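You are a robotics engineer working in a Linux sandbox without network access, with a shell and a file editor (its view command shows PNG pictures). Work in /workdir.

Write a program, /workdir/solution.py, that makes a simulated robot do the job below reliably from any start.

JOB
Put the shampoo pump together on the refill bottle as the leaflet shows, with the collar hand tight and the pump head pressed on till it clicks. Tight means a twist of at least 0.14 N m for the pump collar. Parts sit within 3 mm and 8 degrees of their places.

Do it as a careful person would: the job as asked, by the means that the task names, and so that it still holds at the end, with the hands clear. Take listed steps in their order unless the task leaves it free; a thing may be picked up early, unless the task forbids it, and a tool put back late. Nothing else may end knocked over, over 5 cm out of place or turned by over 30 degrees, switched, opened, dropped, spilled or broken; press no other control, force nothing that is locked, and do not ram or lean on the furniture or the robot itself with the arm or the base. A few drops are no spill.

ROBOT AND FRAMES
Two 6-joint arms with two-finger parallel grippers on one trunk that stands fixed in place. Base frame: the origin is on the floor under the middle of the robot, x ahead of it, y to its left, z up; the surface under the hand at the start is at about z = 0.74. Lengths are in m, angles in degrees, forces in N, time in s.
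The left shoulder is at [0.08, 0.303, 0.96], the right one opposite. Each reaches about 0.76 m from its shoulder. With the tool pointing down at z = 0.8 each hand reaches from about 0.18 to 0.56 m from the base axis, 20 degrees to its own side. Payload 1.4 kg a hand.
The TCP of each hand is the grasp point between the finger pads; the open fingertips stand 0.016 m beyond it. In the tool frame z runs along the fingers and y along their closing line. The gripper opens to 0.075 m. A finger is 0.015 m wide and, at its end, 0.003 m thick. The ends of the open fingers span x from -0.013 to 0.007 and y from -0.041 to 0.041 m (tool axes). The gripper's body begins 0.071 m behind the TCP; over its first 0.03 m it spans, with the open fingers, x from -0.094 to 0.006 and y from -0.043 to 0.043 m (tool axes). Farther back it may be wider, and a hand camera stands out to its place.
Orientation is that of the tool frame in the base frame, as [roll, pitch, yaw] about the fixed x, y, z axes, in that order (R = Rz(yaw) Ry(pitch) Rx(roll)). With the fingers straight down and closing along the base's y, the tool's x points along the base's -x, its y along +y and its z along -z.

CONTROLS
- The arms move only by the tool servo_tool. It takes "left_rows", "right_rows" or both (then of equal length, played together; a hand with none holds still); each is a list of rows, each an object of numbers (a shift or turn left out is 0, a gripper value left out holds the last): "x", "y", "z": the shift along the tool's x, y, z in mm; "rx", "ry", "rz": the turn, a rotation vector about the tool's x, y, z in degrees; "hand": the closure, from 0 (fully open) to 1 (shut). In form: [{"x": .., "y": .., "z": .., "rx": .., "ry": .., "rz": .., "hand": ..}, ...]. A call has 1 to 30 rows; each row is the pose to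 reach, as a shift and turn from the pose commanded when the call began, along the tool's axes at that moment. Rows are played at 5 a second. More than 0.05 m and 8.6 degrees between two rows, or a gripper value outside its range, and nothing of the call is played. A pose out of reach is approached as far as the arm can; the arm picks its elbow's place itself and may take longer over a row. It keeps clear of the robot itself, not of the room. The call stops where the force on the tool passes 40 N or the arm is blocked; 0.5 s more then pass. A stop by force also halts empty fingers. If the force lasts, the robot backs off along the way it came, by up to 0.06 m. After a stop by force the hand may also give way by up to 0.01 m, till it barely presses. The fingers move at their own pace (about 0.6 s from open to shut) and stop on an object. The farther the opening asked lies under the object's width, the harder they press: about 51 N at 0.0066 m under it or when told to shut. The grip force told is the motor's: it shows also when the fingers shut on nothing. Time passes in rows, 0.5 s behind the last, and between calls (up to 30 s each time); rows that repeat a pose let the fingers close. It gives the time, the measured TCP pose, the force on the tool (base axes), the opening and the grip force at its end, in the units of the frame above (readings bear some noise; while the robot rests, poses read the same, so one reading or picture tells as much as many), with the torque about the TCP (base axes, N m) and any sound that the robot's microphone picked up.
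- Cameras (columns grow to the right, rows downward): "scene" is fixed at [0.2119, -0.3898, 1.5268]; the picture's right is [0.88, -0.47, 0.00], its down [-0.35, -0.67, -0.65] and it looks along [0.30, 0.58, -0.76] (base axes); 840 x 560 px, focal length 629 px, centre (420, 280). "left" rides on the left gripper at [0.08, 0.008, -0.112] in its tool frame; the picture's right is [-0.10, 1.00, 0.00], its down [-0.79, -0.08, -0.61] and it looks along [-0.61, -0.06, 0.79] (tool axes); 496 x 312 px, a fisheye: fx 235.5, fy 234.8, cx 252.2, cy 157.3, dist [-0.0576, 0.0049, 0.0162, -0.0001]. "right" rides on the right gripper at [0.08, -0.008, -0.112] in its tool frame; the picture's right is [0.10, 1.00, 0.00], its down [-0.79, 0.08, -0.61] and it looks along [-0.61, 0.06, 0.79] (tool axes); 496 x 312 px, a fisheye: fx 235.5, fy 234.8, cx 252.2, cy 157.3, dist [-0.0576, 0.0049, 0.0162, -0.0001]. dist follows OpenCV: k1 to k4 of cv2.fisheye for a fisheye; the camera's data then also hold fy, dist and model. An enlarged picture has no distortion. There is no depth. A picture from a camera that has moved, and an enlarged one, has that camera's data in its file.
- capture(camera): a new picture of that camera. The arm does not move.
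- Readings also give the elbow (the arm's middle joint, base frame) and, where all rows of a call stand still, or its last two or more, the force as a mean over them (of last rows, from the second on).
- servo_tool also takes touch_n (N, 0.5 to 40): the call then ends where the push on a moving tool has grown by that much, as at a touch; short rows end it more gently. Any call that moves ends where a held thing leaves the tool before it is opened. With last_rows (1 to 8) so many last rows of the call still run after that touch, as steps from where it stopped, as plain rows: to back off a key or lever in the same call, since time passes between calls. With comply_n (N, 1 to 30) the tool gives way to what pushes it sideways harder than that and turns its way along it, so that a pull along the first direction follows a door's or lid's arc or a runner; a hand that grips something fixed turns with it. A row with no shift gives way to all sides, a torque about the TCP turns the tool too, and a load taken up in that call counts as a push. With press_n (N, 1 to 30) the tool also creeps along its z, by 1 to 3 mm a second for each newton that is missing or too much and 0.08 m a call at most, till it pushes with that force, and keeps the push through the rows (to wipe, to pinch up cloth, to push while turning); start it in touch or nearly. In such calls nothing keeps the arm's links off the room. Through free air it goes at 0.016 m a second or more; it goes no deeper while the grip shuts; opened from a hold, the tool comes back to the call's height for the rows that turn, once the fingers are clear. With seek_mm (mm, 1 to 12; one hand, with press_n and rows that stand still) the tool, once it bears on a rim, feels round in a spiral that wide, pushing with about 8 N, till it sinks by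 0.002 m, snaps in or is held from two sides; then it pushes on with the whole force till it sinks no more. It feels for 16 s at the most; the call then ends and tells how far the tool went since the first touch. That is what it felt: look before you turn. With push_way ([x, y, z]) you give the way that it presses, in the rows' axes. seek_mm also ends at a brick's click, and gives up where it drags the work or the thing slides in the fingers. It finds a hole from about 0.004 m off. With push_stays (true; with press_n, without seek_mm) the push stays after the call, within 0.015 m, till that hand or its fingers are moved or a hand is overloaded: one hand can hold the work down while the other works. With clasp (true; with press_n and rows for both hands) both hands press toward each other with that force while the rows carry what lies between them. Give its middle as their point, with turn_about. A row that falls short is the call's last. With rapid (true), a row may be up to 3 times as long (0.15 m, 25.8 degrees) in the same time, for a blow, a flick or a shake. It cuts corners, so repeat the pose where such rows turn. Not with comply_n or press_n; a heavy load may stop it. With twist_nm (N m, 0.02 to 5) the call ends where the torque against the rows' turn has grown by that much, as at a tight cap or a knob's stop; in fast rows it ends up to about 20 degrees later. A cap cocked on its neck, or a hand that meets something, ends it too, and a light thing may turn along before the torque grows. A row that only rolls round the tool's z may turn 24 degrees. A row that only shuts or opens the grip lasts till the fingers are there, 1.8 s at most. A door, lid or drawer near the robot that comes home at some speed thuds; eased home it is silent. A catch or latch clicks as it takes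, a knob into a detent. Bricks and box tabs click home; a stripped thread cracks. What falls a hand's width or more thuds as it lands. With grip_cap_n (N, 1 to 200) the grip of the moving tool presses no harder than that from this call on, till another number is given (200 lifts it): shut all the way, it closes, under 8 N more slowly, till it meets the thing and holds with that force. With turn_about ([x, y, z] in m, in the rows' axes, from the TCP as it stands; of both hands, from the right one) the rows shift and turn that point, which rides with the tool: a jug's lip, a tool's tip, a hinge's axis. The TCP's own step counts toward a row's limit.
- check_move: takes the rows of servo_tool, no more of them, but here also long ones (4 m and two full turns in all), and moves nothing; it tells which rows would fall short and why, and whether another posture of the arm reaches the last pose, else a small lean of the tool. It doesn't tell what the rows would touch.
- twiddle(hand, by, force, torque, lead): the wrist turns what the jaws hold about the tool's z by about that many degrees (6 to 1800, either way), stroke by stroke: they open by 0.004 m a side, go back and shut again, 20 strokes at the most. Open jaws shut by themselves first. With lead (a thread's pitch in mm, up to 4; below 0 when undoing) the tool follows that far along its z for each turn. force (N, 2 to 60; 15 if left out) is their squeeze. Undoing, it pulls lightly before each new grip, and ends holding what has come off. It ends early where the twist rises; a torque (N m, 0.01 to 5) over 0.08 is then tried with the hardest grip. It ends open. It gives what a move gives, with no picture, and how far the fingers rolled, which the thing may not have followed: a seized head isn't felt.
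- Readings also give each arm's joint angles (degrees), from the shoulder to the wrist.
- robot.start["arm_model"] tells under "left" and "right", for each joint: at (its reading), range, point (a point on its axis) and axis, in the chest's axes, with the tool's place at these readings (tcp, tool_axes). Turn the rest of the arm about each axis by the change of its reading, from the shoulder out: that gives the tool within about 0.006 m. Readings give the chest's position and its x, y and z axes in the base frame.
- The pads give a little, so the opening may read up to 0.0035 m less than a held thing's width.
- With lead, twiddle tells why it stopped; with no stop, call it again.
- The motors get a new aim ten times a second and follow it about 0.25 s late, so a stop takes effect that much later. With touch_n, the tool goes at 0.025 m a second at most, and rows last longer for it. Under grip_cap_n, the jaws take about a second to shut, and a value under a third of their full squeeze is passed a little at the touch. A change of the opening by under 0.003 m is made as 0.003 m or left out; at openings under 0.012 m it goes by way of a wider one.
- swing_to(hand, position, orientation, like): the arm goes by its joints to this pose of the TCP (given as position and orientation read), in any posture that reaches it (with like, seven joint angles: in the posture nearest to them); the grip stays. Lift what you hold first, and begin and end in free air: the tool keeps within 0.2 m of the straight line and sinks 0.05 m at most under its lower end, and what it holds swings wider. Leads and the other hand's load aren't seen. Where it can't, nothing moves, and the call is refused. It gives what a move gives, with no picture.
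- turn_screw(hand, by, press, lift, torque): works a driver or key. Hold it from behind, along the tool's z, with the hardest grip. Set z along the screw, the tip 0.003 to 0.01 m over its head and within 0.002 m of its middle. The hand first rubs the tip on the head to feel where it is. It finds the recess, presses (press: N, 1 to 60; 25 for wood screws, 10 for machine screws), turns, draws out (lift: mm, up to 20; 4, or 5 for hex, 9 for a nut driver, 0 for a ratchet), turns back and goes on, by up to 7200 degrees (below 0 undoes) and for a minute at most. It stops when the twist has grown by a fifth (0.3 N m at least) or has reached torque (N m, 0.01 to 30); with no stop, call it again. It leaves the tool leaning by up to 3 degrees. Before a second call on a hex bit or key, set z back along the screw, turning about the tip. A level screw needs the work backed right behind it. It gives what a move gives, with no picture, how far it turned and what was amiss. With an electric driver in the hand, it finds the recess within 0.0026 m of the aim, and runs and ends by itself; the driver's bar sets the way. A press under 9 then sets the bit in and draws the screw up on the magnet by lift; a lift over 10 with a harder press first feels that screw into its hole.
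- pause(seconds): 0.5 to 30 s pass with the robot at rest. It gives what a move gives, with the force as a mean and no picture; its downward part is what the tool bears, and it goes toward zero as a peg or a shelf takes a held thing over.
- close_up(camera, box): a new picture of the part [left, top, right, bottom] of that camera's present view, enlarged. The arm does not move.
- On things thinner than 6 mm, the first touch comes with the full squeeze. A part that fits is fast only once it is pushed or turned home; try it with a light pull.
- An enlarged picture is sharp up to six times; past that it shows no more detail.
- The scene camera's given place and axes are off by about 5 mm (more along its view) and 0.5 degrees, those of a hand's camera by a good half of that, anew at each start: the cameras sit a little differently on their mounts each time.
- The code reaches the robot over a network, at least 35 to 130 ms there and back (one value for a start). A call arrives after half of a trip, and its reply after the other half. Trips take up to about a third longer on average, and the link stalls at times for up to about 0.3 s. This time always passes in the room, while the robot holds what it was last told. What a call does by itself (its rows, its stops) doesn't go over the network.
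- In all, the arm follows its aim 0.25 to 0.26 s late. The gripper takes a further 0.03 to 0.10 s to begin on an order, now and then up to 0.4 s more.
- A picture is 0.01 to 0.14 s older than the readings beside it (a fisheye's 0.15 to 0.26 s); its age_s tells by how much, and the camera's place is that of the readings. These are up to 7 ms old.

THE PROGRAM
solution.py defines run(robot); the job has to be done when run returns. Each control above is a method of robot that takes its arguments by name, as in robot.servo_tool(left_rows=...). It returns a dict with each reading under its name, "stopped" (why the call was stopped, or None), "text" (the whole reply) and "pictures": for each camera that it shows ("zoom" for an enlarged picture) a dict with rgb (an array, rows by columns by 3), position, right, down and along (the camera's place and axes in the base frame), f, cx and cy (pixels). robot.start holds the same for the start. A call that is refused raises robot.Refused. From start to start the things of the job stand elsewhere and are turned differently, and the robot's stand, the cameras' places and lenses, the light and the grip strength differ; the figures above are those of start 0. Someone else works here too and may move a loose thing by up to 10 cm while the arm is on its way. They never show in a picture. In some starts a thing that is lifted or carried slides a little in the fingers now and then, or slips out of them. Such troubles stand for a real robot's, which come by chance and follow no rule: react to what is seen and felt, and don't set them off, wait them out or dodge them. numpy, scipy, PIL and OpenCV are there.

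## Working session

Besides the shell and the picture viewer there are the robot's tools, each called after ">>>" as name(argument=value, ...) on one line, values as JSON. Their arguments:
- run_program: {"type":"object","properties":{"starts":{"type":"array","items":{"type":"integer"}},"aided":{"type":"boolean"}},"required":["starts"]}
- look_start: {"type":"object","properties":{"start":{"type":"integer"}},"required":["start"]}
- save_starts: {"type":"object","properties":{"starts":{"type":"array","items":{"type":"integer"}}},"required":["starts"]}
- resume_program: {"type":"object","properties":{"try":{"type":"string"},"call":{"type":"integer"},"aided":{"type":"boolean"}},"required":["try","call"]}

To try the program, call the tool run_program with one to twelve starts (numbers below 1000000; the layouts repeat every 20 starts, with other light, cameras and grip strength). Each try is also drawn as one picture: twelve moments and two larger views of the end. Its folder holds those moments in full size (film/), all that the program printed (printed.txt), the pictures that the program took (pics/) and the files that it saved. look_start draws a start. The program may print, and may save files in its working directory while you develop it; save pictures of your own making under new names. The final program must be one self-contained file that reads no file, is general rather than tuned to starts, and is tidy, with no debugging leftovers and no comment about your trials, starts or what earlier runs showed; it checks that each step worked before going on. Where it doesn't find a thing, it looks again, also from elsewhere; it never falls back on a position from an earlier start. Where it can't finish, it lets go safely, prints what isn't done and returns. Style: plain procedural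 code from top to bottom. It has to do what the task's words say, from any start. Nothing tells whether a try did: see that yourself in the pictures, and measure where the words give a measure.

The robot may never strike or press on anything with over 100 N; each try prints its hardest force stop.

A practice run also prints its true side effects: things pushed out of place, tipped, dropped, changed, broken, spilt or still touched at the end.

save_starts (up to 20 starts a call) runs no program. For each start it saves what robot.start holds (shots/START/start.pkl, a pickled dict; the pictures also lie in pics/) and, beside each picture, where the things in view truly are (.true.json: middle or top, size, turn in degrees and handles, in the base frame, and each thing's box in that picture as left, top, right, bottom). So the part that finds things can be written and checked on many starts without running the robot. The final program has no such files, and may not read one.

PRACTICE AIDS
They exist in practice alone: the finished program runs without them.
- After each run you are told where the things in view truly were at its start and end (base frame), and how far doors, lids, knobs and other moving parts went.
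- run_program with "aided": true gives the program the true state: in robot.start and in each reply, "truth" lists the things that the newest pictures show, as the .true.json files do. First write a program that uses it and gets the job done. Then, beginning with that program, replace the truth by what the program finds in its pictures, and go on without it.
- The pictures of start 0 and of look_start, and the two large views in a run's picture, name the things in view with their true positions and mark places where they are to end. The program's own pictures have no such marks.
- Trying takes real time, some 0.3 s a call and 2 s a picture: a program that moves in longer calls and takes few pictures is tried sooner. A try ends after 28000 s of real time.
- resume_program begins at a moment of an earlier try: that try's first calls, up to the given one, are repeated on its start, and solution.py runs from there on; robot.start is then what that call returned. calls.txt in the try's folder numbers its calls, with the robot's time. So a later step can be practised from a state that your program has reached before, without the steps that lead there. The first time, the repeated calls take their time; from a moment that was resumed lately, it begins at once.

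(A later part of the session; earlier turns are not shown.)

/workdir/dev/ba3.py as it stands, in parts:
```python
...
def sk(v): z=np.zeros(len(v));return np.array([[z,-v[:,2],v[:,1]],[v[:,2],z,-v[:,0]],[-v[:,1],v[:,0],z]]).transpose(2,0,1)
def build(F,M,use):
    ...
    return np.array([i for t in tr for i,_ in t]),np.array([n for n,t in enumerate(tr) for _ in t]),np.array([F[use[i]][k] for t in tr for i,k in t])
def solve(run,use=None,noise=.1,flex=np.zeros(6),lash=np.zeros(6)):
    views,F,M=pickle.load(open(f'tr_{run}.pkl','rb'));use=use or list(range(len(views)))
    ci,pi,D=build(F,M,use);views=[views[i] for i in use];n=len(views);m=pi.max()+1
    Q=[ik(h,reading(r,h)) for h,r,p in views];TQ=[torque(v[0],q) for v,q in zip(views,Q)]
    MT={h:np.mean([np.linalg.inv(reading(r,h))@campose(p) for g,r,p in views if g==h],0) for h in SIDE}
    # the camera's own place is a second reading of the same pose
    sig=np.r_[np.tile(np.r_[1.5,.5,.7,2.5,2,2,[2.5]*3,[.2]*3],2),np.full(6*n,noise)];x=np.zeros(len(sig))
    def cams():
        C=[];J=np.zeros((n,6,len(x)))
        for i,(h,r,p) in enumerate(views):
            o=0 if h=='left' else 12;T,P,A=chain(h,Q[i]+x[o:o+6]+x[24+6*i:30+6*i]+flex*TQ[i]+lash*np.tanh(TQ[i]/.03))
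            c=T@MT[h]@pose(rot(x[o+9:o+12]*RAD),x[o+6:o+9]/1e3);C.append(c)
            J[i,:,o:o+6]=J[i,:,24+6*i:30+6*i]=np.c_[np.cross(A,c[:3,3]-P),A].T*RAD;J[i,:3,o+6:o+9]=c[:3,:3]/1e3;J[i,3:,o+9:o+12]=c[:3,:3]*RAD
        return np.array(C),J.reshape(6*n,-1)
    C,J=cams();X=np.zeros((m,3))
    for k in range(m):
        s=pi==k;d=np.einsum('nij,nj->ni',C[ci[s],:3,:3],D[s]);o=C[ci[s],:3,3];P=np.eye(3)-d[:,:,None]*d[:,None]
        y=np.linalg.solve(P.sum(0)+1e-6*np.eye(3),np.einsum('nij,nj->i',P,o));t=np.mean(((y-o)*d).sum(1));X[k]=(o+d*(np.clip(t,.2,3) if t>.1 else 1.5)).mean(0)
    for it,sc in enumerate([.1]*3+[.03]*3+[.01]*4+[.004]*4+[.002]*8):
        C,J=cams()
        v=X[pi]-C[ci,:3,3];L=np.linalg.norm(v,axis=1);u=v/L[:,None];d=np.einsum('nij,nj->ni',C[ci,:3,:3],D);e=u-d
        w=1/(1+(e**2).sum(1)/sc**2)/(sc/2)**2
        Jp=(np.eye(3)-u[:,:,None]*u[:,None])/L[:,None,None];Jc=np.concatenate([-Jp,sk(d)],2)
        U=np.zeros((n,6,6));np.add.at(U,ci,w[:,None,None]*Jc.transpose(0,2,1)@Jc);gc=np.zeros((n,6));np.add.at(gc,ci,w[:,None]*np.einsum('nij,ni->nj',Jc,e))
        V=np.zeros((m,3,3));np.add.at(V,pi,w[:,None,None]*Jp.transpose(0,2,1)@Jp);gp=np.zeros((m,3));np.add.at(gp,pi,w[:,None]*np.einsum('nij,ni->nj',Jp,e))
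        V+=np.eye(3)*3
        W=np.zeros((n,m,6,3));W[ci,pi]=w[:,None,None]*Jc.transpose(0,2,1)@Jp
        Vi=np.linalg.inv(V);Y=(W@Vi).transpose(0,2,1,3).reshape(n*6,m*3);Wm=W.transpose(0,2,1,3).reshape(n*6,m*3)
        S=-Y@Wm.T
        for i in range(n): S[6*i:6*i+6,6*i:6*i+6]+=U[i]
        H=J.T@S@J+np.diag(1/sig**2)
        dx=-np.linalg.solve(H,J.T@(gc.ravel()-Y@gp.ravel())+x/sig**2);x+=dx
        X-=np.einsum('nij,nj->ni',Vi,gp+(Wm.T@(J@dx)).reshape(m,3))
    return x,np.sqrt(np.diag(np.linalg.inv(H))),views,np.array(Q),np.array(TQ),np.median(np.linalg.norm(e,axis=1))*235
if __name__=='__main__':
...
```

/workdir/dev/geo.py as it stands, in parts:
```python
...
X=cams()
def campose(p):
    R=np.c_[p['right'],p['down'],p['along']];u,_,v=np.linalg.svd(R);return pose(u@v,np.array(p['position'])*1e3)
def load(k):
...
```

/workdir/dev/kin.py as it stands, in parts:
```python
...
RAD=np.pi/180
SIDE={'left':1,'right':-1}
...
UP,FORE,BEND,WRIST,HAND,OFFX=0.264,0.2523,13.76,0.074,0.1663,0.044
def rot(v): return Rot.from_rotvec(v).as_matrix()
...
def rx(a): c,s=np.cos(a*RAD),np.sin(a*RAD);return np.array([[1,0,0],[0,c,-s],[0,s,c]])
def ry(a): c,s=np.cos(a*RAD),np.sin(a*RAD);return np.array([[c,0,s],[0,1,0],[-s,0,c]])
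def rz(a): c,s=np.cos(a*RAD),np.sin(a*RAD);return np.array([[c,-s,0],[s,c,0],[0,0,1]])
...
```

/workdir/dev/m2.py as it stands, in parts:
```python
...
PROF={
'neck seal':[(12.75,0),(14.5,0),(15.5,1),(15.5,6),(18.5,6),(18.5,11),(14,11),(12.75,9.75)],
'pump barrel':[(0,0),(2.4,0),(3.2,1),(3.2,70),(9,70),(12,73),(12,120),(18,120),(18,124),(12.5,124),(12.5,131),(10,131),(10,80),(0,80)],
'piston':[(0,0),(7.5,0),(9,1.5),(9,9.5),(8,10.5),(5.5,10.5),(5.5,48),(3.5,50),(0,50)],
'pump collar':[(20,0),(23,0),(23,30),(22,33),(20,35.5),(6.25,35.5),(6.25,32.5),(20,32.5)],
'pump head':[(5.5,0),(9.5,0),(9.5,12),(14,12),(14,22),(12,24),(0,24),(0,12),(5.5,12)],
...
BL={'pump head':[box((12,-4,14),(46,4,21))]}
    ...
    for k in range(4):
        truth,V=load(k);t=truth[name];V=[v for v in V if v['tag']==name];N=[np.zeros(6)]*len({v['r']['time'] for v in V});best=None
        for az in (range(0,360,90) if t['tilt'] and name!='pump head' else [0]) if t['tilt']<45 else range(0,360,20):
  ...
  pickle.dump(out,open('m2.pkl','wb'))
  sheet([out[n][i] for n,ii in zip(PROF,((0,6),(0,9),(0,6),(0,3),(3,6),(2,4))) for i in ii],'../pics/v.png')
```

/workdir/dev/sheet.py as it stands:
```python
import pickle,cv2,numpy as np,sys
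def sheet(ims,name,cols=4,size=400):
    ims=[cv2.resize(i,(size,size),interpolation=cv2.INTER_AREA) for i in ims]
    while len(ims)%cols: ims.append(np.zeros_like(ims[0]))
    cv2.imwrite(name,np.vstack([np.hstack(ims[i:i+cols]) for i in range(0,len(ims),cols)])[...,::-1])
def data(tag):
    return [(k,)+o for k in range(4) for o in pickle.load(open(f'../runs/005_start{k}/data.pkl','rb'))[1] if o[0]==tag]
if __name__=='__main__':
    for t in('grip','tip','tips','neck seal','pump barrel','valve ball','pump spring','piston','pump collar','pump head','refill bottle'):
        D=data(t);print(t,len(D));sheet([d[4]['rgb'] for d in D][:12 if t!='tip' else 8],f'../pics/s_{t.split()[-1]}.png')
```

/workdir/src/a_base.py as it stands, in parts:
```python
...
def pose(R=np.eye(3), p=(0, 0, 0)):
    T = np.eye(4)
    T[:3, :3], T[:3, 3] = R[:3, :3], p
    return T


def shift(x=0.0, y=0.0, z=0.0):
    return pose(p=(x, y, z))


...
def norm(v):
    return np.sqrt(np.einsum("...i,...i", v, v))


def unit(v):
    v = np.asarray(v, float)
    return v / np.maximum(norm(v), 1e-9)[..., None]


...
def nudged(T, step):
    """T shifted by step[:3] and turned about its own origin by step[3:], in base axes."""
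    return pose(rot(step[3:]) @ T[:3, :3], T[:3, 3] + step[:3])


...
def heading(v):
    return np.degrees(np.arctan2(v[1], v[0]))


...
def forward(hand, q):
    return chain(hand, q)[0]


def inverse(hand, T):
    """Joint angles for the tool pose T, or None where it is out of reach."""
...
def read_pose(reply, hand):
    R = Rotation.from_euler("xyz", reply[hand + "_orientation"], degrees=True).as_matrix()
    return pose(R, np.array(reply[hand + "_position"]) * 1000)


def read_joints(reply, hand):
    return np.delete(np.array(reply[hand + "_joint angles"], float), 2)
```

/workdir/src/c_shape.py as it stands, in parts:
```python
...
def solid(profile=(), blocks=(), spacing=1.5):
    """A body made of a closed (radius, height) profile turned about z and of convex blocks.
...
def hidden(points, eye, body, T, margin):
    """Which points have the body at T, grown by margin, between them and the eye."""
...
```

```bash
cd /workdir/dev; cat > m4.py <<'E'
from geo import *
from scipy.optimize import least_squares
def fish(v,T,P):
    p=at(inv(T),P);r=np.hypot(p[...,0],p[...,1]);t=np.arctan2(r,p[...,2]);k=v['dist'];d=t*(1+k[0]*t**2+k[1]*t**4+k[2]*t**6+k[3]*t**8)
    return p[...,:2]*(d/r)[...,None]*[v['f'],v['fy']]+[v['cx']-.5,v['cy']-.5]
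for k in range(4):
  st,out=pickle.load(open(f'../runs/004_start{k}/data.pkl','rb'))
  for h in SIDE:
    O=[]
    for rec in out[1:]:
        pass
    truth=load(k)[0]
    for rec in out:
        p=rec[h];r=rec['r'];I=p['rgb'].astype(float);q=read_joints(r,h);M=inv(read_pose(r,h))@campose(p)
        for name,m in (('neck seal',(I[...,0]>2.*I[...,1])&(I[...,1]<1.5*I[...,2])&(I[...,0]>120)),('piston',(I[...,2]>1.5*I[...,0])&(I[...,2]>80))):
            c=np.array(truth[name]['centre'])*1e3;u=fish(p,forward(h,q)@M,c);y,x=np.nonzero(m);s=np.hypot(x-u[0],y-u[1])<45
            if s.sum()>25: O.append((q,M,p,c,np.array([x[s].min()+x[s].max(),y[s].min()+y[s].max()])/2))
    f=lambda x:np.concatenate([fish(p,forward(h,q+x[:6]+sag(h,q))@M@pose(rot(x[9:12]),x[6:9]),c)-u for q,M,p,c,u in O]+[x/np.r_[[3]*9,[.2]*3]])
    x0=X[k][:12] if h=='left' else X[k][12:]
    s=least_squares(f,np.zeros(12),loss='cauchy',f_scale=1.5);print(k,h,len(O),s.x,np.median(abs(s.fun[:-12])).round(2),'\n     BA',x0,np.median(abs(f(x0)[:-12])).round(2))
E
python3 m4.py
```

```text
0 left 38 [-0.31 -1.25  0.67  0.23  0.64 -0.9  -1.83  0.27 -0.99 -0.03  0.02  0.04] 0.71 
     BA [-2.08  0.12  0.08  1.19  1.42 -0.53 -1.13  0.72 -3.69 -0.43  0.12  0.12] 6.97
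0 right 17 [ 0.77  0.67 -2.29 -1.7  -1.18 -2.55 -2.58  5.02 -3.58 -0.05  0.01  0.02] 0.4 
     BA [ 1.89  0.13 -0.56 -4.1  -1.45 -2.18 -0.75  1.84 -4.22 -0.4   0.1   0.07] 2.92
1 left 0 [0. 0. 0. 0. 0. 0. 0. 0. 0. 0. 0. 0.] nan 
     BA [ 0.63  0.04 -0.28 -2.24 -0.81  2.37  3.06  3.72 -2.11  0.19  0.13  0.02] nan
1 right 18 [ 0.79  0.38 -1.44  0.43  2.65  0.77 -0.98  0.67 -1.27 -0.07 -0.04 -0.02] 0.38 
     BA [ 0.03  0.16 -0.4  -0.22  2.82  0.57 -1.19 -0.13  0.96 -0.17  0.19  0.18] 2.59
2 left 22 [ 0.43 -0.25 -0.98 -1.55  0.73 -2.09 -2.16  4.45  3.09 -0.11 -0.01  0.03] 0.71 
     BA [ 1.77  0.08 -0.49 -3.    0.52 -2.34  2.33  2.15  8.13 -0.31 -0.11 -0.09] 1.98
2 right 18 [-0.22 -1.18  0.16  0.36  1.72  1.56 -0.64 -3.8   0.25  0.05  0.02  0.03] 0.41 
     BA [-0.85  0.32 -0.16  0.46  2.77  1.23  1.62 -0.08  2.07 -0.14  0.1   0.06] 4.63
3 left 15 [  0.23  -0.76  -0.45  -2.32  -0.75  -0.7    1.29   1.93 -16.76   0.01  -0.05  -0.05] 0.5 
     BA [ 0.59  0.14 -0.85 -3.2  -1.92 -1.13  2.1   1.56 -6.59  0.04  0.12  0.07] 2.28
3 right 14 [-0.48 -0.01 -1.49  0.31 -1.37  1.2  -1.24 -0.35 -0.65 -0.   -0.1  -0.05] 0.24 
     BA [-1.44  0.31 -0.59 -1.18 -1.08  1.    0.03  0.05  0.79 -0.06  0.01  0.02] 4.09
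numpy/_core/fromnumeric.py:3860: RuntimeWarning: Mean of empty slice.
  return _methods._mean(a, axis=axis, dtype=dtype,
numpy/_core/_methods.py:144: RuntimeWarning: invalid value encountered in scalar divide
  ret = ret.dtype.type(ret / rcount)
```

```bash
cd /workdir/dev; cat > m5.py <<'E'
import ba3,inspect,numpy as np,pickle
src=inspect.getsource(ba3.solve).replace('lash=np.zeros(6)):','lash=np.zeros(6),x0=None,sg=None,its=8):').replace("x=np.zeros(len(sig))","x=np.zeros(len(sig));x[:24]=x0;sig[:24]=sg").replace('[.002]*8','[.002]*its').replace("    return x,np","    print('n',n,m,len(ci),'cost',np.log(1+(e**2).sum(1)/sc**2).sum()*4,(x**2/sig**2)[:24].sum(),(x**2/sig**2)[24:].sum(),'cross',sum(len({views[i][0] for i in ci[pi==k]})==2 for k in range(m)))\n    return x,np")
exec(src,ba3.__dict__)
FLEX=np.array([0, 0.04, 0.15, 0.25, 0.55, 0])
t=np.array([-0.31,-1.25,0.67,0.23,0.64,-0.9,-1.83,0.27,-0.99,-0.03,0.02,0.04,0.77,0.67,-2.29,-1.7,-1.18,-2.55,-2.58,5.02,-3.58,-0.05,0.01,0.02])
sg=np.tile(np.r_[[2]*6,[3]*3,[.3]*3],2)
for x0,s in((t*0,sg),(t,sg)):
    x,sd,*_,e=ba3.solve('004_start0',flex=FLEX,x0=x0,sg=s,its=20);print(x[:12],x[12:24],sd[:12],e,sep='\n')
E
python3 m5.py; cat kin.py | head -40
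```

```text
n 44 1737 9550 cost 22304.07712353726 17.513711679291898 174.74181124762126 cross 522
[-2.08  0.12  0.07  1.21  1.41 -0.52 -1.1   0.73 -3.69 -0.44  0.11  0.13]
[ 1.9   0.14 -0.58 -4.08 -1.44 -2.17 -0.79  1.87 -4.23 -0.41  0.12  0.05]
[0.05 0.08 0.13 0.14 0.06 0.29 0.65 0.21 0.23 0.03 0.18 0.23]
0.19673581934146023
n 44 1737 9550 cost 22304.198904985748 17.51370185872394 174.74018071690176 cross 522
[-2.08  0.12  0.07  1.21  1.41 -0.52 -1.1   0.73 -3.69 -0.44  0.11  0.13]
[ 1.9   0.14 -0.58 -4.08 -1.44 -2.17 -0.79  1.87 -4.23 -0.41  0.12  0.05]
[0.05 0.08 0.13 0.14 0.06 0.29 0.65 0.21 0.23 0.03 0.18 0.23]
0.19672855924703758
import numpy as np
from scipy.spatial.transform import Rotation as Rot
RAD=np.pi/180
SIDE={'left':1,'right':-1}
LO=np.array([-148,-88,2,-88,2,-118.]);HI=np.array([173,118,175,88,178,118.])
UP,FORE,BEND,WRIST,HAND,OFFX=0.264,0.2523,13.76,0.074,0.1663,0.044
def rot(v): return Rot.from_rotvec(v).as_matrix()
def pose(R=np.eye(3),p=(0,0,0)):
    T=np.eye(4);T[:3,:3]=R;T[:3,3]=p;return T
def rx(a): c,s=np.cos(a*RAD),np.sin(a*RAD);return np.array([[1,0,0],[0,c,-s],[0,s,c]])
def ry(a): c,s=np.cos(a*RAD),np.sin(a*RAD);return np.array([[c,0,s],[0,1,0],[-s,0,c]])
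def rz(a): c,s=np.cos(a*RAD),np.sin(a*RAD);return np.array([[c,-s,0],[s,c,0],[0,0,1]])
def chain(hand,q):
    s=SIDE[hand]
    R=rz(-s*q[0]);p0=np.array([0.06,0.3*s,0.96]);p1=p0+R@[0.02,0,0]
    ax=[np.array([0,0,-s*1.]),R[:,1],R[:,1],R[:,1]]
    p2=p1+R@ry(q[1])@[0,0,UP];p3=p2+R@ry(q[1]+q[2]-BEND)@[0,0,FORE]
    R=R@ry(q[1]+q[2]+q[3]);p4=p3+R@[0,0,WRIST]
    ax.append(-s*R[:,0]);R=R@rx(-s*(q[4]-90));ax.append(-s*R[:,2]);R=R@rz(-s*q[5])
    return pose(R,p4+R@[OFFX,0,HAND]),np.array([p0,p1,p2,p3,p4,p4]),np.array(ax)
def fk(hand,q): return chain(hand,q)[0]
def ik(hand,T):
    s=SIDE[hand];R=T[:3,:3];w=T[:3,3]-R@[OFFX,0,HAND]-[0.06,0.3*s,0.96]
    a=np.degrees(np.arctan2(w[1],w[0]));z=rz(-a)@R[:,2]
    pitch=np.degrees(np.arctan2(z[0],z[2]))%360;lean=np.degrees(np.arcsin(np.clip(z[1],-1,1)))
    r=np.hypot(w[0],w[1])-0.02-WRIST*np.sin(pitch*RAD);h=w[2]-WRIST*np.cos(pitch*RAD)
    c=(r*r+h*h-UP**2-FORE**2)/(2*UP*FORE)
    if abs(c)>1: return None
    e=np.arccos(c);q2=np.degrees(np.arctan2(r,h)-np.arctan2(FORE*np.sin(e),UP+FORE*c));q3=np.degrees(e)+BEND
    M=(rz(a)@ry(pitch)@rx(-lean)).T@R
    return np.array([-s*a,q2,q3,pitch-q2-q3,90+s*lean,-s*np.degrees(np.arctan2(M[1,0],M[0,0]))])
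def reading(r,h):
    return pose(Rot.from_euler('xyz',r[h+'_orientation'],degrees=True).as_matrix(),r[h+'_position'])
def joints(r,h): return np.delete(np.array(r[h+'_joint angles'],float),2)
```

```bash
cd /workdir/dev; cat > m4.py <<'E'
from geo import *
from scipy.optimize import least_squares
def fish(v,T,P):
    p=at(inv(T),P);r=np.hypot(p[...,0],p[...,1]);t=np.arctan2(r,p[...,2]);k=v['dist'];d=t*(1+k[0]*t**2+k[1]*t**4+k[2]*t**6+k[3]*t**8)
    return p[...,:2]*(d/r)[...,None]*[v['f'],v['fy']]+[v['cx']-.5,v['cy']-.5]
for k in range(4):
  st,out=pickle.load(open(f'../runs/004_start{k}/data.pkl','rb'));O=[];truth=load(k)[0]
  for h in SIDE:
    x=X[k][:12] if h=='left' else X[k][12:]
    for rec in out:
        p=rec[h];r=rec['r'];I=p['rgb'].astype(float);q=read_joints(r,h);M=inv(read_pose(r,h))@campose(p);T=forward(h,q+x[:6]+sag(h,q))@M@pose(rot(x[9:12]),x[6:9])
        for name,m in (('neck seal',(I[...,0]>1.9*I[...,1])&(I[...,1]<1.65*I[...,2])&(I[...,0]>120)),('piston',(I[...,2]>1.5*I[...,0])&(I[...,2]>80))):
            c=np.array(truth[name]['centre'])*1e3;u=fish(p,T,c);y,xx=np.nonzero(m);s=np.hypot(xx-u[0],y-u[1])<45
            if s.sum()>25: O.append((h,name,T,p,c,np.array([xx[s].min()+xx[s].max(),y[s].min()+y[s].max()])/2))
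  for hs in(('left',),('right',),('left','right')):
    for nm in('neck seal','piston'):
      o=[a for a in O if a[0] in hs and a[1]==nm]
      if len(o)<3: continue
      s=least_squares(lambda d:np.concatenate([fish(p,T,c+d)-u for h,n,T,p,c,u in o]),np.zeros(3),loss='cauchy',f_scale=1.5);print(k,hs,nm,len(o),o[0][4],s.x,np.median(abs(s.fun)).round(2))
  print(out[0]['r']['chest position'],out[0]['r']['chest axes'])
E
python3 m4.py
```

```text
0 ('left',) neck seal 20 [496. 260. 753.] [-7.87 20.95 -3.46] 0.45
0 ('left',) piston 19 [471.  -7. 773.] [ 2.35 20.98 -4.23] 0.54
0 ('right',) neck seal 10 [496. 260. 753.] [-9.48 20.22 -0.69] 0.42
0 ('right',) piston 17 [471.  -7. 773.] [ 0.42 17.17 -4.56] 0.67
0 ('left', 'right') neck seal 30 [496. 260. 753.] [-8.71 21.14 -2.14] 0.48
0 ('left', 'right') piston 36 [471.  -7. 773.] [ 2.58 19.2  -5.76] 0.64
[0.0002, 0.0003, 0.9601] [[1.0, 0.0, 0.0], [0.0, 1.0, 0.0], [0.0, 0.0, 1.0]]
1 ('left',) neck seal 17 [577. 255. 750.] [ 3.68 -6.5  -0.82] 0.47
1 ('right',) piston 18 [ 568. -323.  748.] [-2.94 -6.04 -4.2 ] 0.62
1 ('left', 'right') neck seal 17 [577. 255. 750.] [ 3.68 -6.5  -0.82] 0.47
1 ('left', 'right') piston 18 [ 568. -323.  748.] [-2.94 -6.04 -4.2 ] 0.62
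[-0.0001, -0.0001, 0.9599] [[1.0, 0.0, 0.0], [0.0, 1.0, 0.0], [0.0, 0.0, 1.0]]
2 ('left',) neck seal 12 [563. 378. 753.] [ 11.56 -11.65  -1.95] 0.67
2 ('left',) piston 12 [437. -17. 773.] [ 0.62 -7.66 -3.32] 0.49
2 ('right',) piston 18 [437. -17. 773.] [ -1.56 -14.46  -2.81] 0.69
2 ('left', 'right') neck seal 12 [563. 378. 753.] [ 11.56 -11.65  -1.95] 0.67
2 ('left', 'right') piston 30 [437. -17. 773.] [  0.86 -10.65  -5.61] 0.58
[0.0001, -0.0, 0.9601] [[1.0, 0.0, 0.0], [0.0, 1.0, 0.0], [0.0, 0.0, 1.0]]
3 ('left',) neck seal 16 [443. 340. 753.] [13.08 -7.27  0.32] 0.56
3 ('left',) piston 10 [570. -26. 773.] [ 6.93 -9.68 -4.25] 0.56
3 ('right',) piston 14 [570. -26. 773.] [ 8.87 -6.64 -6.96] 0.43
3 ('left', 'right') neck seal 18 [443. 340. 753.] [12.9  -7.29  0.69] 0.43
3 ('left', 'right') piston 24 [570. -26. 773.] [ 6.78 -9.22 -4.31] 0.56
[-0.0, 0.0001, 0.9601] [[1.0, 0.0, 0.0], [0.0, 1.0, 0.0], [0.0, 0.0, 1.0]]
```

```bash
cd /workdir/dev; cat > ba4.py <<'E'
from geo import *
from ba3 import build,sk
def model(h,q,x,M):
    """x: 6 offsets, 6 mount, 6 base, 4 links"""
    s=SIDE[h];q=q+x[:6]
    j1=nudged(shift(60,300*s,960),x[12:18])@rz(-s*q[0]);j2=j1@shift(SHOULDER+x[18])@ry(q[1]);j3=j2@shift(z=UPPER_ARM+x[19])@ry(q[2]-ELBOW_BEND)
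    j4=j3@shift(z=FOREARM+x[20])@ry(q[3]+ELBOW_BEND);j6=j4@shift(z=WRIST+x[21])@rx(-s*(q[4]-90))@rz(-s*q[5])
    return j6@shift(*PALM)@M@pose(rot(x[9:12]),x[6:9])
def solve(run,sg,use=None,noise=.1):
    views,F,M=pickle.load(open(f'tr_{run}.pkl','rb'));use=use or list(range(len(views)))
    ci,pi,D=build(F,M,use);views=[views[i] for i in use];n=len(views);m=pi.max()+1;K=len(sg)
    Q=[inverse(h,read_pose(r,h)) for h,r,p in views];Q=[q+sag(v[0],q) for v,q in zip(views,Q)]
    MT={h:np.mean([inv(read_pose(r,h))@campose(p) for g,r,p in views if g==h],0) for h in SIDE}
    sig=np.r_[sg,sg,np.full(6*n,noise)];x=np.zeros(len(sig))
    def cams(jac):
        C=[];J=np.zeros((n,6,len(x)))
        for i,(h,r,p) in enumerate(views):
            o=0 if h=='left' else K;q=Q[i]+x[2*K+6*i:2*K+6+6*i];c=model(h,q,x[o:o+K],MT[h]);C.append(c)
            if jac:
                J[i,:,o:o+K]=np.array([gap(c,model(h,q,x[o:o+K]+e*.01,MT[h]))*100 for e in np.eye(K)]).T;J[i,:,2*K+6*i:2*K+6+6*i]=J[i,:,o:o+6]
        return np.array(C),J.reshape(6*n,-1)
    C,J=cams(1);X=np.zeros((m,3))
    for k in range(m):
        s=pi==k;d=np.einsum('nij,nj->ni',C[ci[s],:3,:3],D[s]);o=C[ci[s],:3,3];P=np.eye(3)-d[:,:,None]*d[:,None]
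        y=np.linalg.solve(P.sum(0)+1e-6*np.eye(3),np.einsum('nij,nj->i',P,o));t=np.mean(((y-o)*d).sum(1));X[k]=(o+d*(np.clip(t,200,3000) if t>100 else 1500)).mean(0)
    for it,sc in enumerate([.1]*3+[.03]*3+[.01]*4+[.004]*4+[.002]*8):
        C,j=cams(it==8);J=j if it==8 else J
        v=X[pi]-C[ci,:3,3];L=norm(v);u=v/L[:,None];d=np.einsum('nij,nj->ni',C[ci,:3,:3],D);e=u-d
        w=1/(1+(e**2).sum(1)/sc**2)/(sc/2)**2
        Jp=(np.eye(3)-u[:,:,None]*u[:,None])/L[:,None,None];Jc=np.concatenate([-Jp,sk(d)*RAD],2)
        U=np.zeros((n,6,6));np.add.at(U,ci,w[:,None,None]*Jc.transpose(0,2,1)@Jc);gc=np.zeros((n,6));np.add.at(gc,ci,w[:,None]*np.einsum('nij,ni->nj',Jc,e))
        V=np.zeros((m,3,3));np.add.at(V,pi,w[:,None,None]*Jp.transpose(0,2,1)@Jp);gp=np.zeros((m,3));np.add.at(gp,pi,w[:,None]*np.einsum('nij,ni->nj',Jp,e))
        V+=np.eye(3)*3e-6
        W=np.zeros((n,m,6,3));W[ci,pi]=w[:,None,None]*Jc.transpose(0,2,1)@Jp
        Vi=np.linalg.inv(V);Y=(W@Vi).transpose(0,2,1,3).reshape(n*6,m*3);Wm=W.transpose(0,2,1,3).reshape(n*6,m*3)
        S=-Y@Wm.T
        for i in range(n): S[6*i:6*i+6,6*i:6*i+6]+=U[i]
        H=J.T@S@J+np.diag(1/sig**2)
        dx=-np.linalg.solve(H,J.T@(gc.ravel()-Y@gp.ravel())+x/sig**2);x+=dx
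        X-=np.einsum('nij,nj->ni',Vi,gp+(Wm.T@(J@dx)).reshape(m,3))
    print('  cost',round(np.log(1+(e**2).sum(1)/sc**2).sum()*4+(x**2/sig**2).sum()),(x**2/sig**2)[2*K:].sum().round())
    return x,np.sqrt(np.diag(np.linalg.inv(H))),C,X,views
if __name__=='__main__':
  for k in range(4):
    for base,link in(([.001]*6,.001),([10,10,10,1,1,.001],.001),([10,10,10,1,1,.001],3)):
        x,sd,C,X,views=solve(f'004_start{k}',np.r_[[2]*6,[3]*3,[.3]*3,base,[link]*4])
        if base[0]>1: print(k,x[:22],x[22:44],sep='\n')
E
python3 ba4.py
```

```text
  cost 22514 175.0
  cost 22482 153.0
0
[-1.11  0.1  -0.23  1.6   1.29 -0.55 -0.99  1.04 -3.46 -0.44  0.1   0.12  5.66 -1.36 -0.17  0.26 -0.31  0.    0.    0.    0.   -0.  ]
[ 0.76 -0.11 -0.68 -3.96 -1.48 -2.22 -0.96  1.95 -3.96 -0.45  0.1   0.04 -5.78  1.13  0.04  0.11  0.04  0.   -0.    0.   -0.   -0.  ]
  cost 22477 150.0
0
[-1.12  0.11 -0.37  1.73  1.28 -0.55 -0.97  1.03 -3.23 -0.44  0.1   0.12  5.07 -1.92 -0.11  0.3  -0.34  0.   -0.04 -0.28 -0.03 -0.8 ]
[ 0.78  0.06 -0.89 -3.86 -1.5  -2.21 -0.92  2.06 -3.84 -0.43  0.1   0.04 -5.22  1.62 -0.06  0.12 -0.08  0.   -1.21 -0.26 -0.17 -0.66]
  cost 21443 133.0
  cost 21452 128.0
1
[ 0.45  0.13 -0.19 -2.34 -0.86  2.35  2.91  3.63 -2.22  0.21  0.17 -0.02 -1.06  0.59  0.45  0.   -0.14 -0.   -0.    0.   -0.   -0.  ]
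[ 0.26  0.09 -0.55 -0.06  2.78  0.59 -1.18 -0.01  0.76 -0.18  0.18  0.18  1.04 -0.52 -0.46 -0.1   0.04  0.   -0.    0.   -0.   -0.  ]
  cost 21440 122.0
1
[ 0.47  0.22 -0.56 -2.06 -0.87  2.36  2.73  3.03 -1.62  0.22  0.16 -0.02 -1.34  0.53  0.43  0.12 -0.15 -0.   -0.03  0.55  0.07 -1.26]
[ 0.24  0.19 -0.69  0.01  2.79  0.59 -1.08 -0.28  1.07 -0.16  0.19  0.19  1.31 -0.5  -0.45  0.03 -0.03  0.    0.17 -0.02 -0.72 -0.81]
  cost 28353 177.0
  cost 28287 145.0
2
[ 0.99 -0.2  -0.4  -3.01  0.56 -2.39  2.44  2.3   8.61 -0.34 -0.12 -0.08 -3.94 -1.89  0.66 -0.07  0.38 -0.    0.    0.    0.   -0.  ]
[-0.25  0.34 -0.21  0.65  2.73  1.18  1.59 -0.05  2.38 -0.14  0.13  0.09  3.8   2.09 -0.59 -0.04 -0.   -0.   -0.    0.   -0.    0.  ]
  cost 28286 138.0
2
[ 1.27 -0.13 -0.61 -2.86  0.54 -2.38  2.32  1.83  9.09 -0.33 -0.12 -0.08 -3.45 -1.79 -0.17 -0.06  0.45 -0.   -0.38  0.06  1.01 -1.28]
[-0.51  0.39 -0.14  0.53  2.75  1.19  1.48  0.6   1.82 -0.14  0.12  0.09  3.28  2.19  0.31 -0.02  0.04 -0.   -1.31  0.17 -0.35  1.39]
  cost 30545 207.0
  cost 30467 155.0
3
[ 0.17  0.35 -0.65 -3.56 -1.91 -1.08  2.04  1.24 -6.95  0.06  0.15  0.09 -2.85  2.11  1.44  0.03  0.18 -0.    0.   -0.   -0.   -0.  ]
[-0.86  0.41 -0.61 -1.13 -1.15  1.09  0.11  0.16  0.6  -0.02  0.    0.03  2.79 -1.97 -1.3  -0.06  0.07 -0.   -0.    0.   -0.    0.  ]
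  cost 30444 145.0
3
[ 0.14  0.37 -0.73 -3.5  -1.92 -1.09  2.07  0.98 -6.28  0.09  0.16  0.09 -3.45  1.36  0.65 -0.02  0.22 -0.    1.65 -1.1  -1.44 -1.97]
[-0.8   0.5  -0.68 -1.12 -1.15  1.13  0.    0.99  0.31 -0.02 -0.01  0.02  3.36 -1.22 -0.49 -0.12  0.1  -0.   -2.46 -0.43  0.53  1.03]
```

```bash
cd /workdir
cd dev; cat > mkcal.py <<'E'
from ba4 import *
out=[]
for k in range(4):
    x,sd,C,X_,views=solve(f'004_start{k}',np.r_[[2]*6,[3]*3,[.3]*3,8,3,2,.3,.3,.001,[.001]*4]);out.append(x[:44].reshape(2,22))
pickle.dump(out,open('cal005b.pkl','wb'))
E
python3 mkcal.py
cat > geo2.py <<'E'
from ba4 import *
XB=pickle.load(open('cal005b.pkl','rb'))
GAUGE={0:(1.3,2,0),1:(-.5,0,0),2:(-.8,0,0),3:(-.55,9,-2)}
def load(k):
    truth,out=pickle.load(open(f'../runs/005_start{k}/data.pkl','rb'));V=[]
    for tag,h,r,p in out:
        x=XB[k][0 if h=='left' else 1];M=inv(read_pose(r,h))@campose(p);q=read_joints(r,h);q=q+sag(h,q);T=model(h,q,x,M)
        V.append(dict(p,tag=tag,hand=h,tool=T@inv(M@pose(rot(x[9:12]),x[6:9])),r=r,T=T))
    return truth,V
def triangulate(V,UV):
    A=0;b=0
    for v,u in zip(V,UV):
        d=v['T'][:3,:3]@unit(np.r_[(u+.5-[v['cx'],v['cy']])/v['f'],1]);P=np.eye(3)-np.outer(d,d);A=A+P;b=b+P@v['T'][:3,3]
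    return np.linalg.solve(A,b)
def gauge(k):
    truth,V=load(k);A=[];B=[]
    for name,f in (('neck seal',lambda I:(I[...,0]>1.8*I[...,1])&(I[...,1]<1.6*I[...,2])),('piston',lambda I:I[...,2]>1.3*I[...,0])):
        W=[v for v in V if v['tag']==name];UV=[]
        for v in W:
            m=cv2.erode(f(cv2.blur(v['rgb'],(3,3)).astype(float)).astype(np.uint8),np.ones((3,3)));n,l,st,_=cv2.connectedComponentsWithStats(m);s=st[1+st[1:,4].argmax()];UV.append(s[:2]+s[2:4]/2)
        A.append(np.array(truth[name]['centre'])*1e3);B.append(triangulate(W,UV))
    R=rz(heading(B[0]-B[1])-heading(A[0]-A[1]));return shift(*np.mean(B,0))@R@shift(*-np.mean(A,0))
if __name__=='__main__':
    for k in range(4): G=gauge(k);print(heading(G[:3,0]),G[:3,3])
E
python3 geo2.py; sed -i 's/^from geo import/from geo2 import/; s/truth,V=load(k);t=truth\[name\]/truth,V=load(k);G=gauge(k);t=truth[name]/; s/T=shift(\*np.array(t\[.centre.\])\*1e3)@R/T=G@shift(*np.array(t["centre"])*1e3)@R/; s/at(T,body\[.middle.\])-np/at(inv(G)@T,body["middle"])-np/' m2.py; python3 m2.py
```

```text
  cost 22511 154.0
  cost 21445 128.0
  cost 28289 145.0
  cost 30469 155.0
0.6430361852888353 [-3.04  6.85  0.77]
-0.2404751759443116 [ 3.8  -1.63 -4.3 ]
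-1.3639673072605518 [-0.33  4.51 -1.41]
-1.0499107411884978 [ 6.86  5.22 -0.29]
neck seal 0 0.44 [ 1.23  1.03 -1.75] 0.4 0
neck seal 1 0.12 [-2.    0.34  1.69] 15.6 20
neck seal 2 0.16 [ 0.02 -0.71 -0.56] 1.1 0
neck seal 3 0.11 [-2.14 -0.38  1.63] 0.5 0
pump barrel 0 0.03 [ 0.21  0.82 -0.49] 81.8 83
pump barrel 1 0.04 [-1.18 -0.66  0.85] 92.8 93
pump barrel 2 0.02 [ 0.25 -0.29 -0.47] 82.8 83
pump barrel 3 0.02 [0.08 0.28 0.04] 88.4 87
piston 0 0.18 [-0.85 -1.58  2.13] 1.8 0
piston 1 0.12 [-3.46 -1.24  3.03] 86.9 95
piston 2 0.25 [-1.33 -1.51  1.25] 0.6 0
piston 3 0.22 [-2.17 -0.4   2.48] 0.2 0
pump collar 0 0.2 [1.66 0.13 0.15] 1.1 0
pump collar 1 0.24 [-1.42 -1.12 -1.42] 2.5 0
pump collar 2 0.43 [ 1.36 -1.65 -2.6 ] 17.1 18
pump collar 3 0.27 [-0.59 -0.3  -0.94] 0.5 0
pump head 0 0.07 [ 0.39  0.3  -0.1 ] 21.3 21
pump head 1 0.23 [-1.11 -1.95 -0.71] 7.1 0
pump head 2 0.39 [ 2.54 -0.07 -2.99] 1.0 0
pump head 3 0.27 [ 0.15  0.36 -4.51] 6.8 0
refill bottle 0 0.14 [ 0.99  1.49 -1.67] 0.7 0
refill bottle 1 0.08 [-0.04  0.37 -1.59] 0.8 0
refill bottle 2 0.18 [ 1.18  0.66 -2.14] 0.6 0
refill bottle 3 0.06 [ 1.05  0.05 -2.75] 1.0 0
```

View /workdir/pics/v.png

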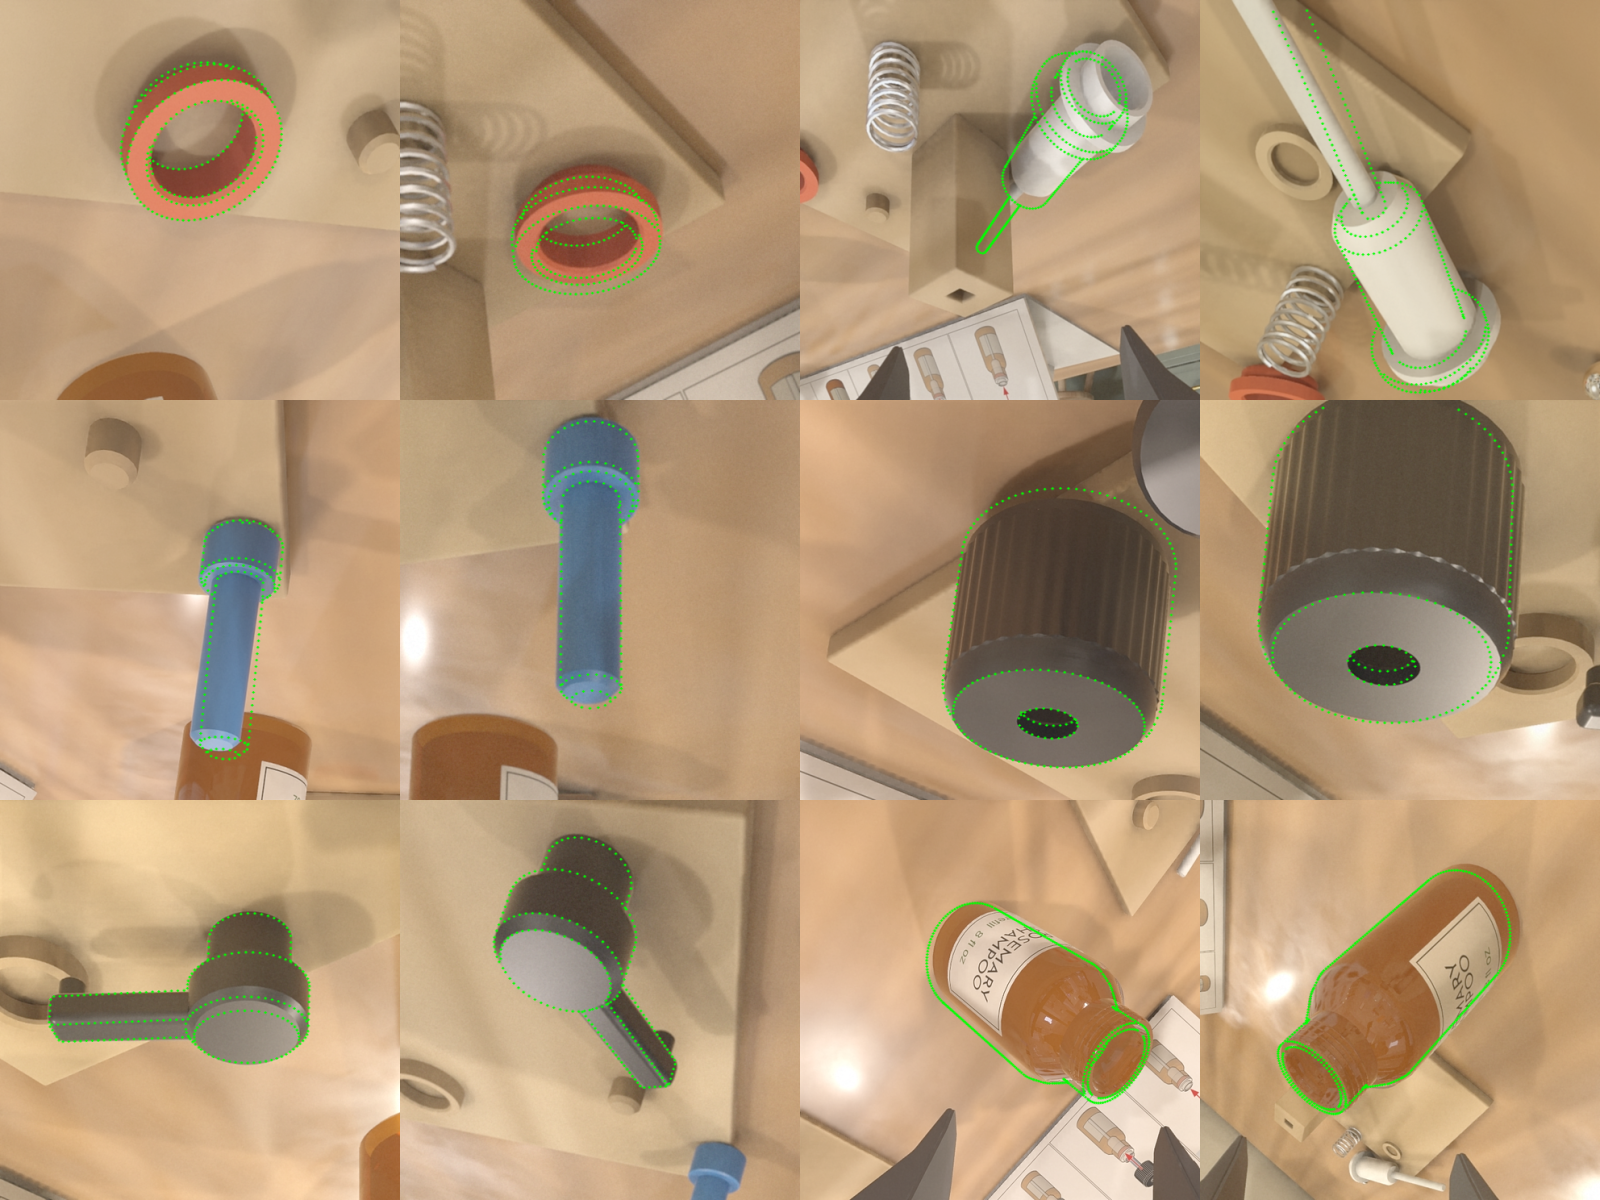

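```bash
cd /workdir/dev; cat > m6.py <<'E'
from m2 import *
out=pickle.load(open('m2.pkl','rb'))
W=np.full((900,1500,3),255,np.uint8)
col={'neck seal':(255,0,0),'pump barrel':(0,200,200),'piston':(0,0,255),'pump collar':(0,0,0),'pump head':(120,0,160),'refill bottle':(200,100,0),'bg':(0,180,0)}
rng=np.random.default_rng(0)
def feat(I): L=np.log(I.astype(float)+4);return np.stack([L[...,0]-L[...,1],L[...,2]-L[...,1],L[...,1]],-1)
for k in range(4):
  truth,V=load(k)
  for h in SIDE:
    F=feat([v for v in V if v['tag']=='fish' and v['hand']==h][0]['rgb'][10:90,150:350]);ref=np.median(F.reshape(-1,3),0);print(k,h,ref)
    for name,prof in PROF.items():
      body=solid(prof,BL.get(name,()));T,n=out[name,k]
      for v in V:
        if v['tag']==name and v['hand']==h:
            uv=rng.integers(0,496,(1500,2));d=np.c_[(uv+.5-[v['cx'],v['cy']])/v['f'],np.ones(len(uv))];P=at(v['T'],d*600)
            ins=hidden(P,v['T'][:3,3],body,T,-2.5);F=feat(cv2.blur(v['rgb'],(3,3)))[uv[:,1],uv[:,0]]-ref
            for c,s in((name,np.flatnonzero(ins)[:150]),('bg',np.flatnonzero(~hidden(P,v['T'][:3,3],body,T,5))[:100])):
                if name=='pump barrel' and k!=2 and k!=1: continue
                for a,b,l in F[s]:
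                    cv2.circle(W,(int(400+a*350),int(600-b*350)),1,col[c],-1);cv2.circle(W,(int(1250+l*200),int(600-(b-a)*250)),1,col[c],-1)
for t in np.arange(-1,2,.25):
    cv2.putText(W,f'{t:.2f}',(int(400+t*350),890),0,.4,0) if t<1.1 else 0;cv2.putText(W,f'{t:.2f}',(5,int(600-t*350)),0,.4,0);cv2.putText(W,f'{t:.2f}',(800,int(600-t*250)),0,.4,0)
for t in np.arange(-2,1.1,.5): cv2.putText(W,f'{t:.1f}',(int(1250+t*200),890),0,.4,0)
cv2.imwrite('../pics/v.png',W[...,::-1])
E
python3 m6.py
```

```text
0 left [ 0.27 -0.35  4.89]
0 right [ 0.29 -0.34  5.09]
1 left [ 0.28 -0.44  5.  ]
1 right [ 0.28 -0.4   5.08]
2 left [ 0.29 -0.39  4.8 ]
2 right [ 0.26 -0.32  4.84]
3 left [ 0.29 -0.39  4.76]
3 right [ 0.29 -0.35  4.83]
```

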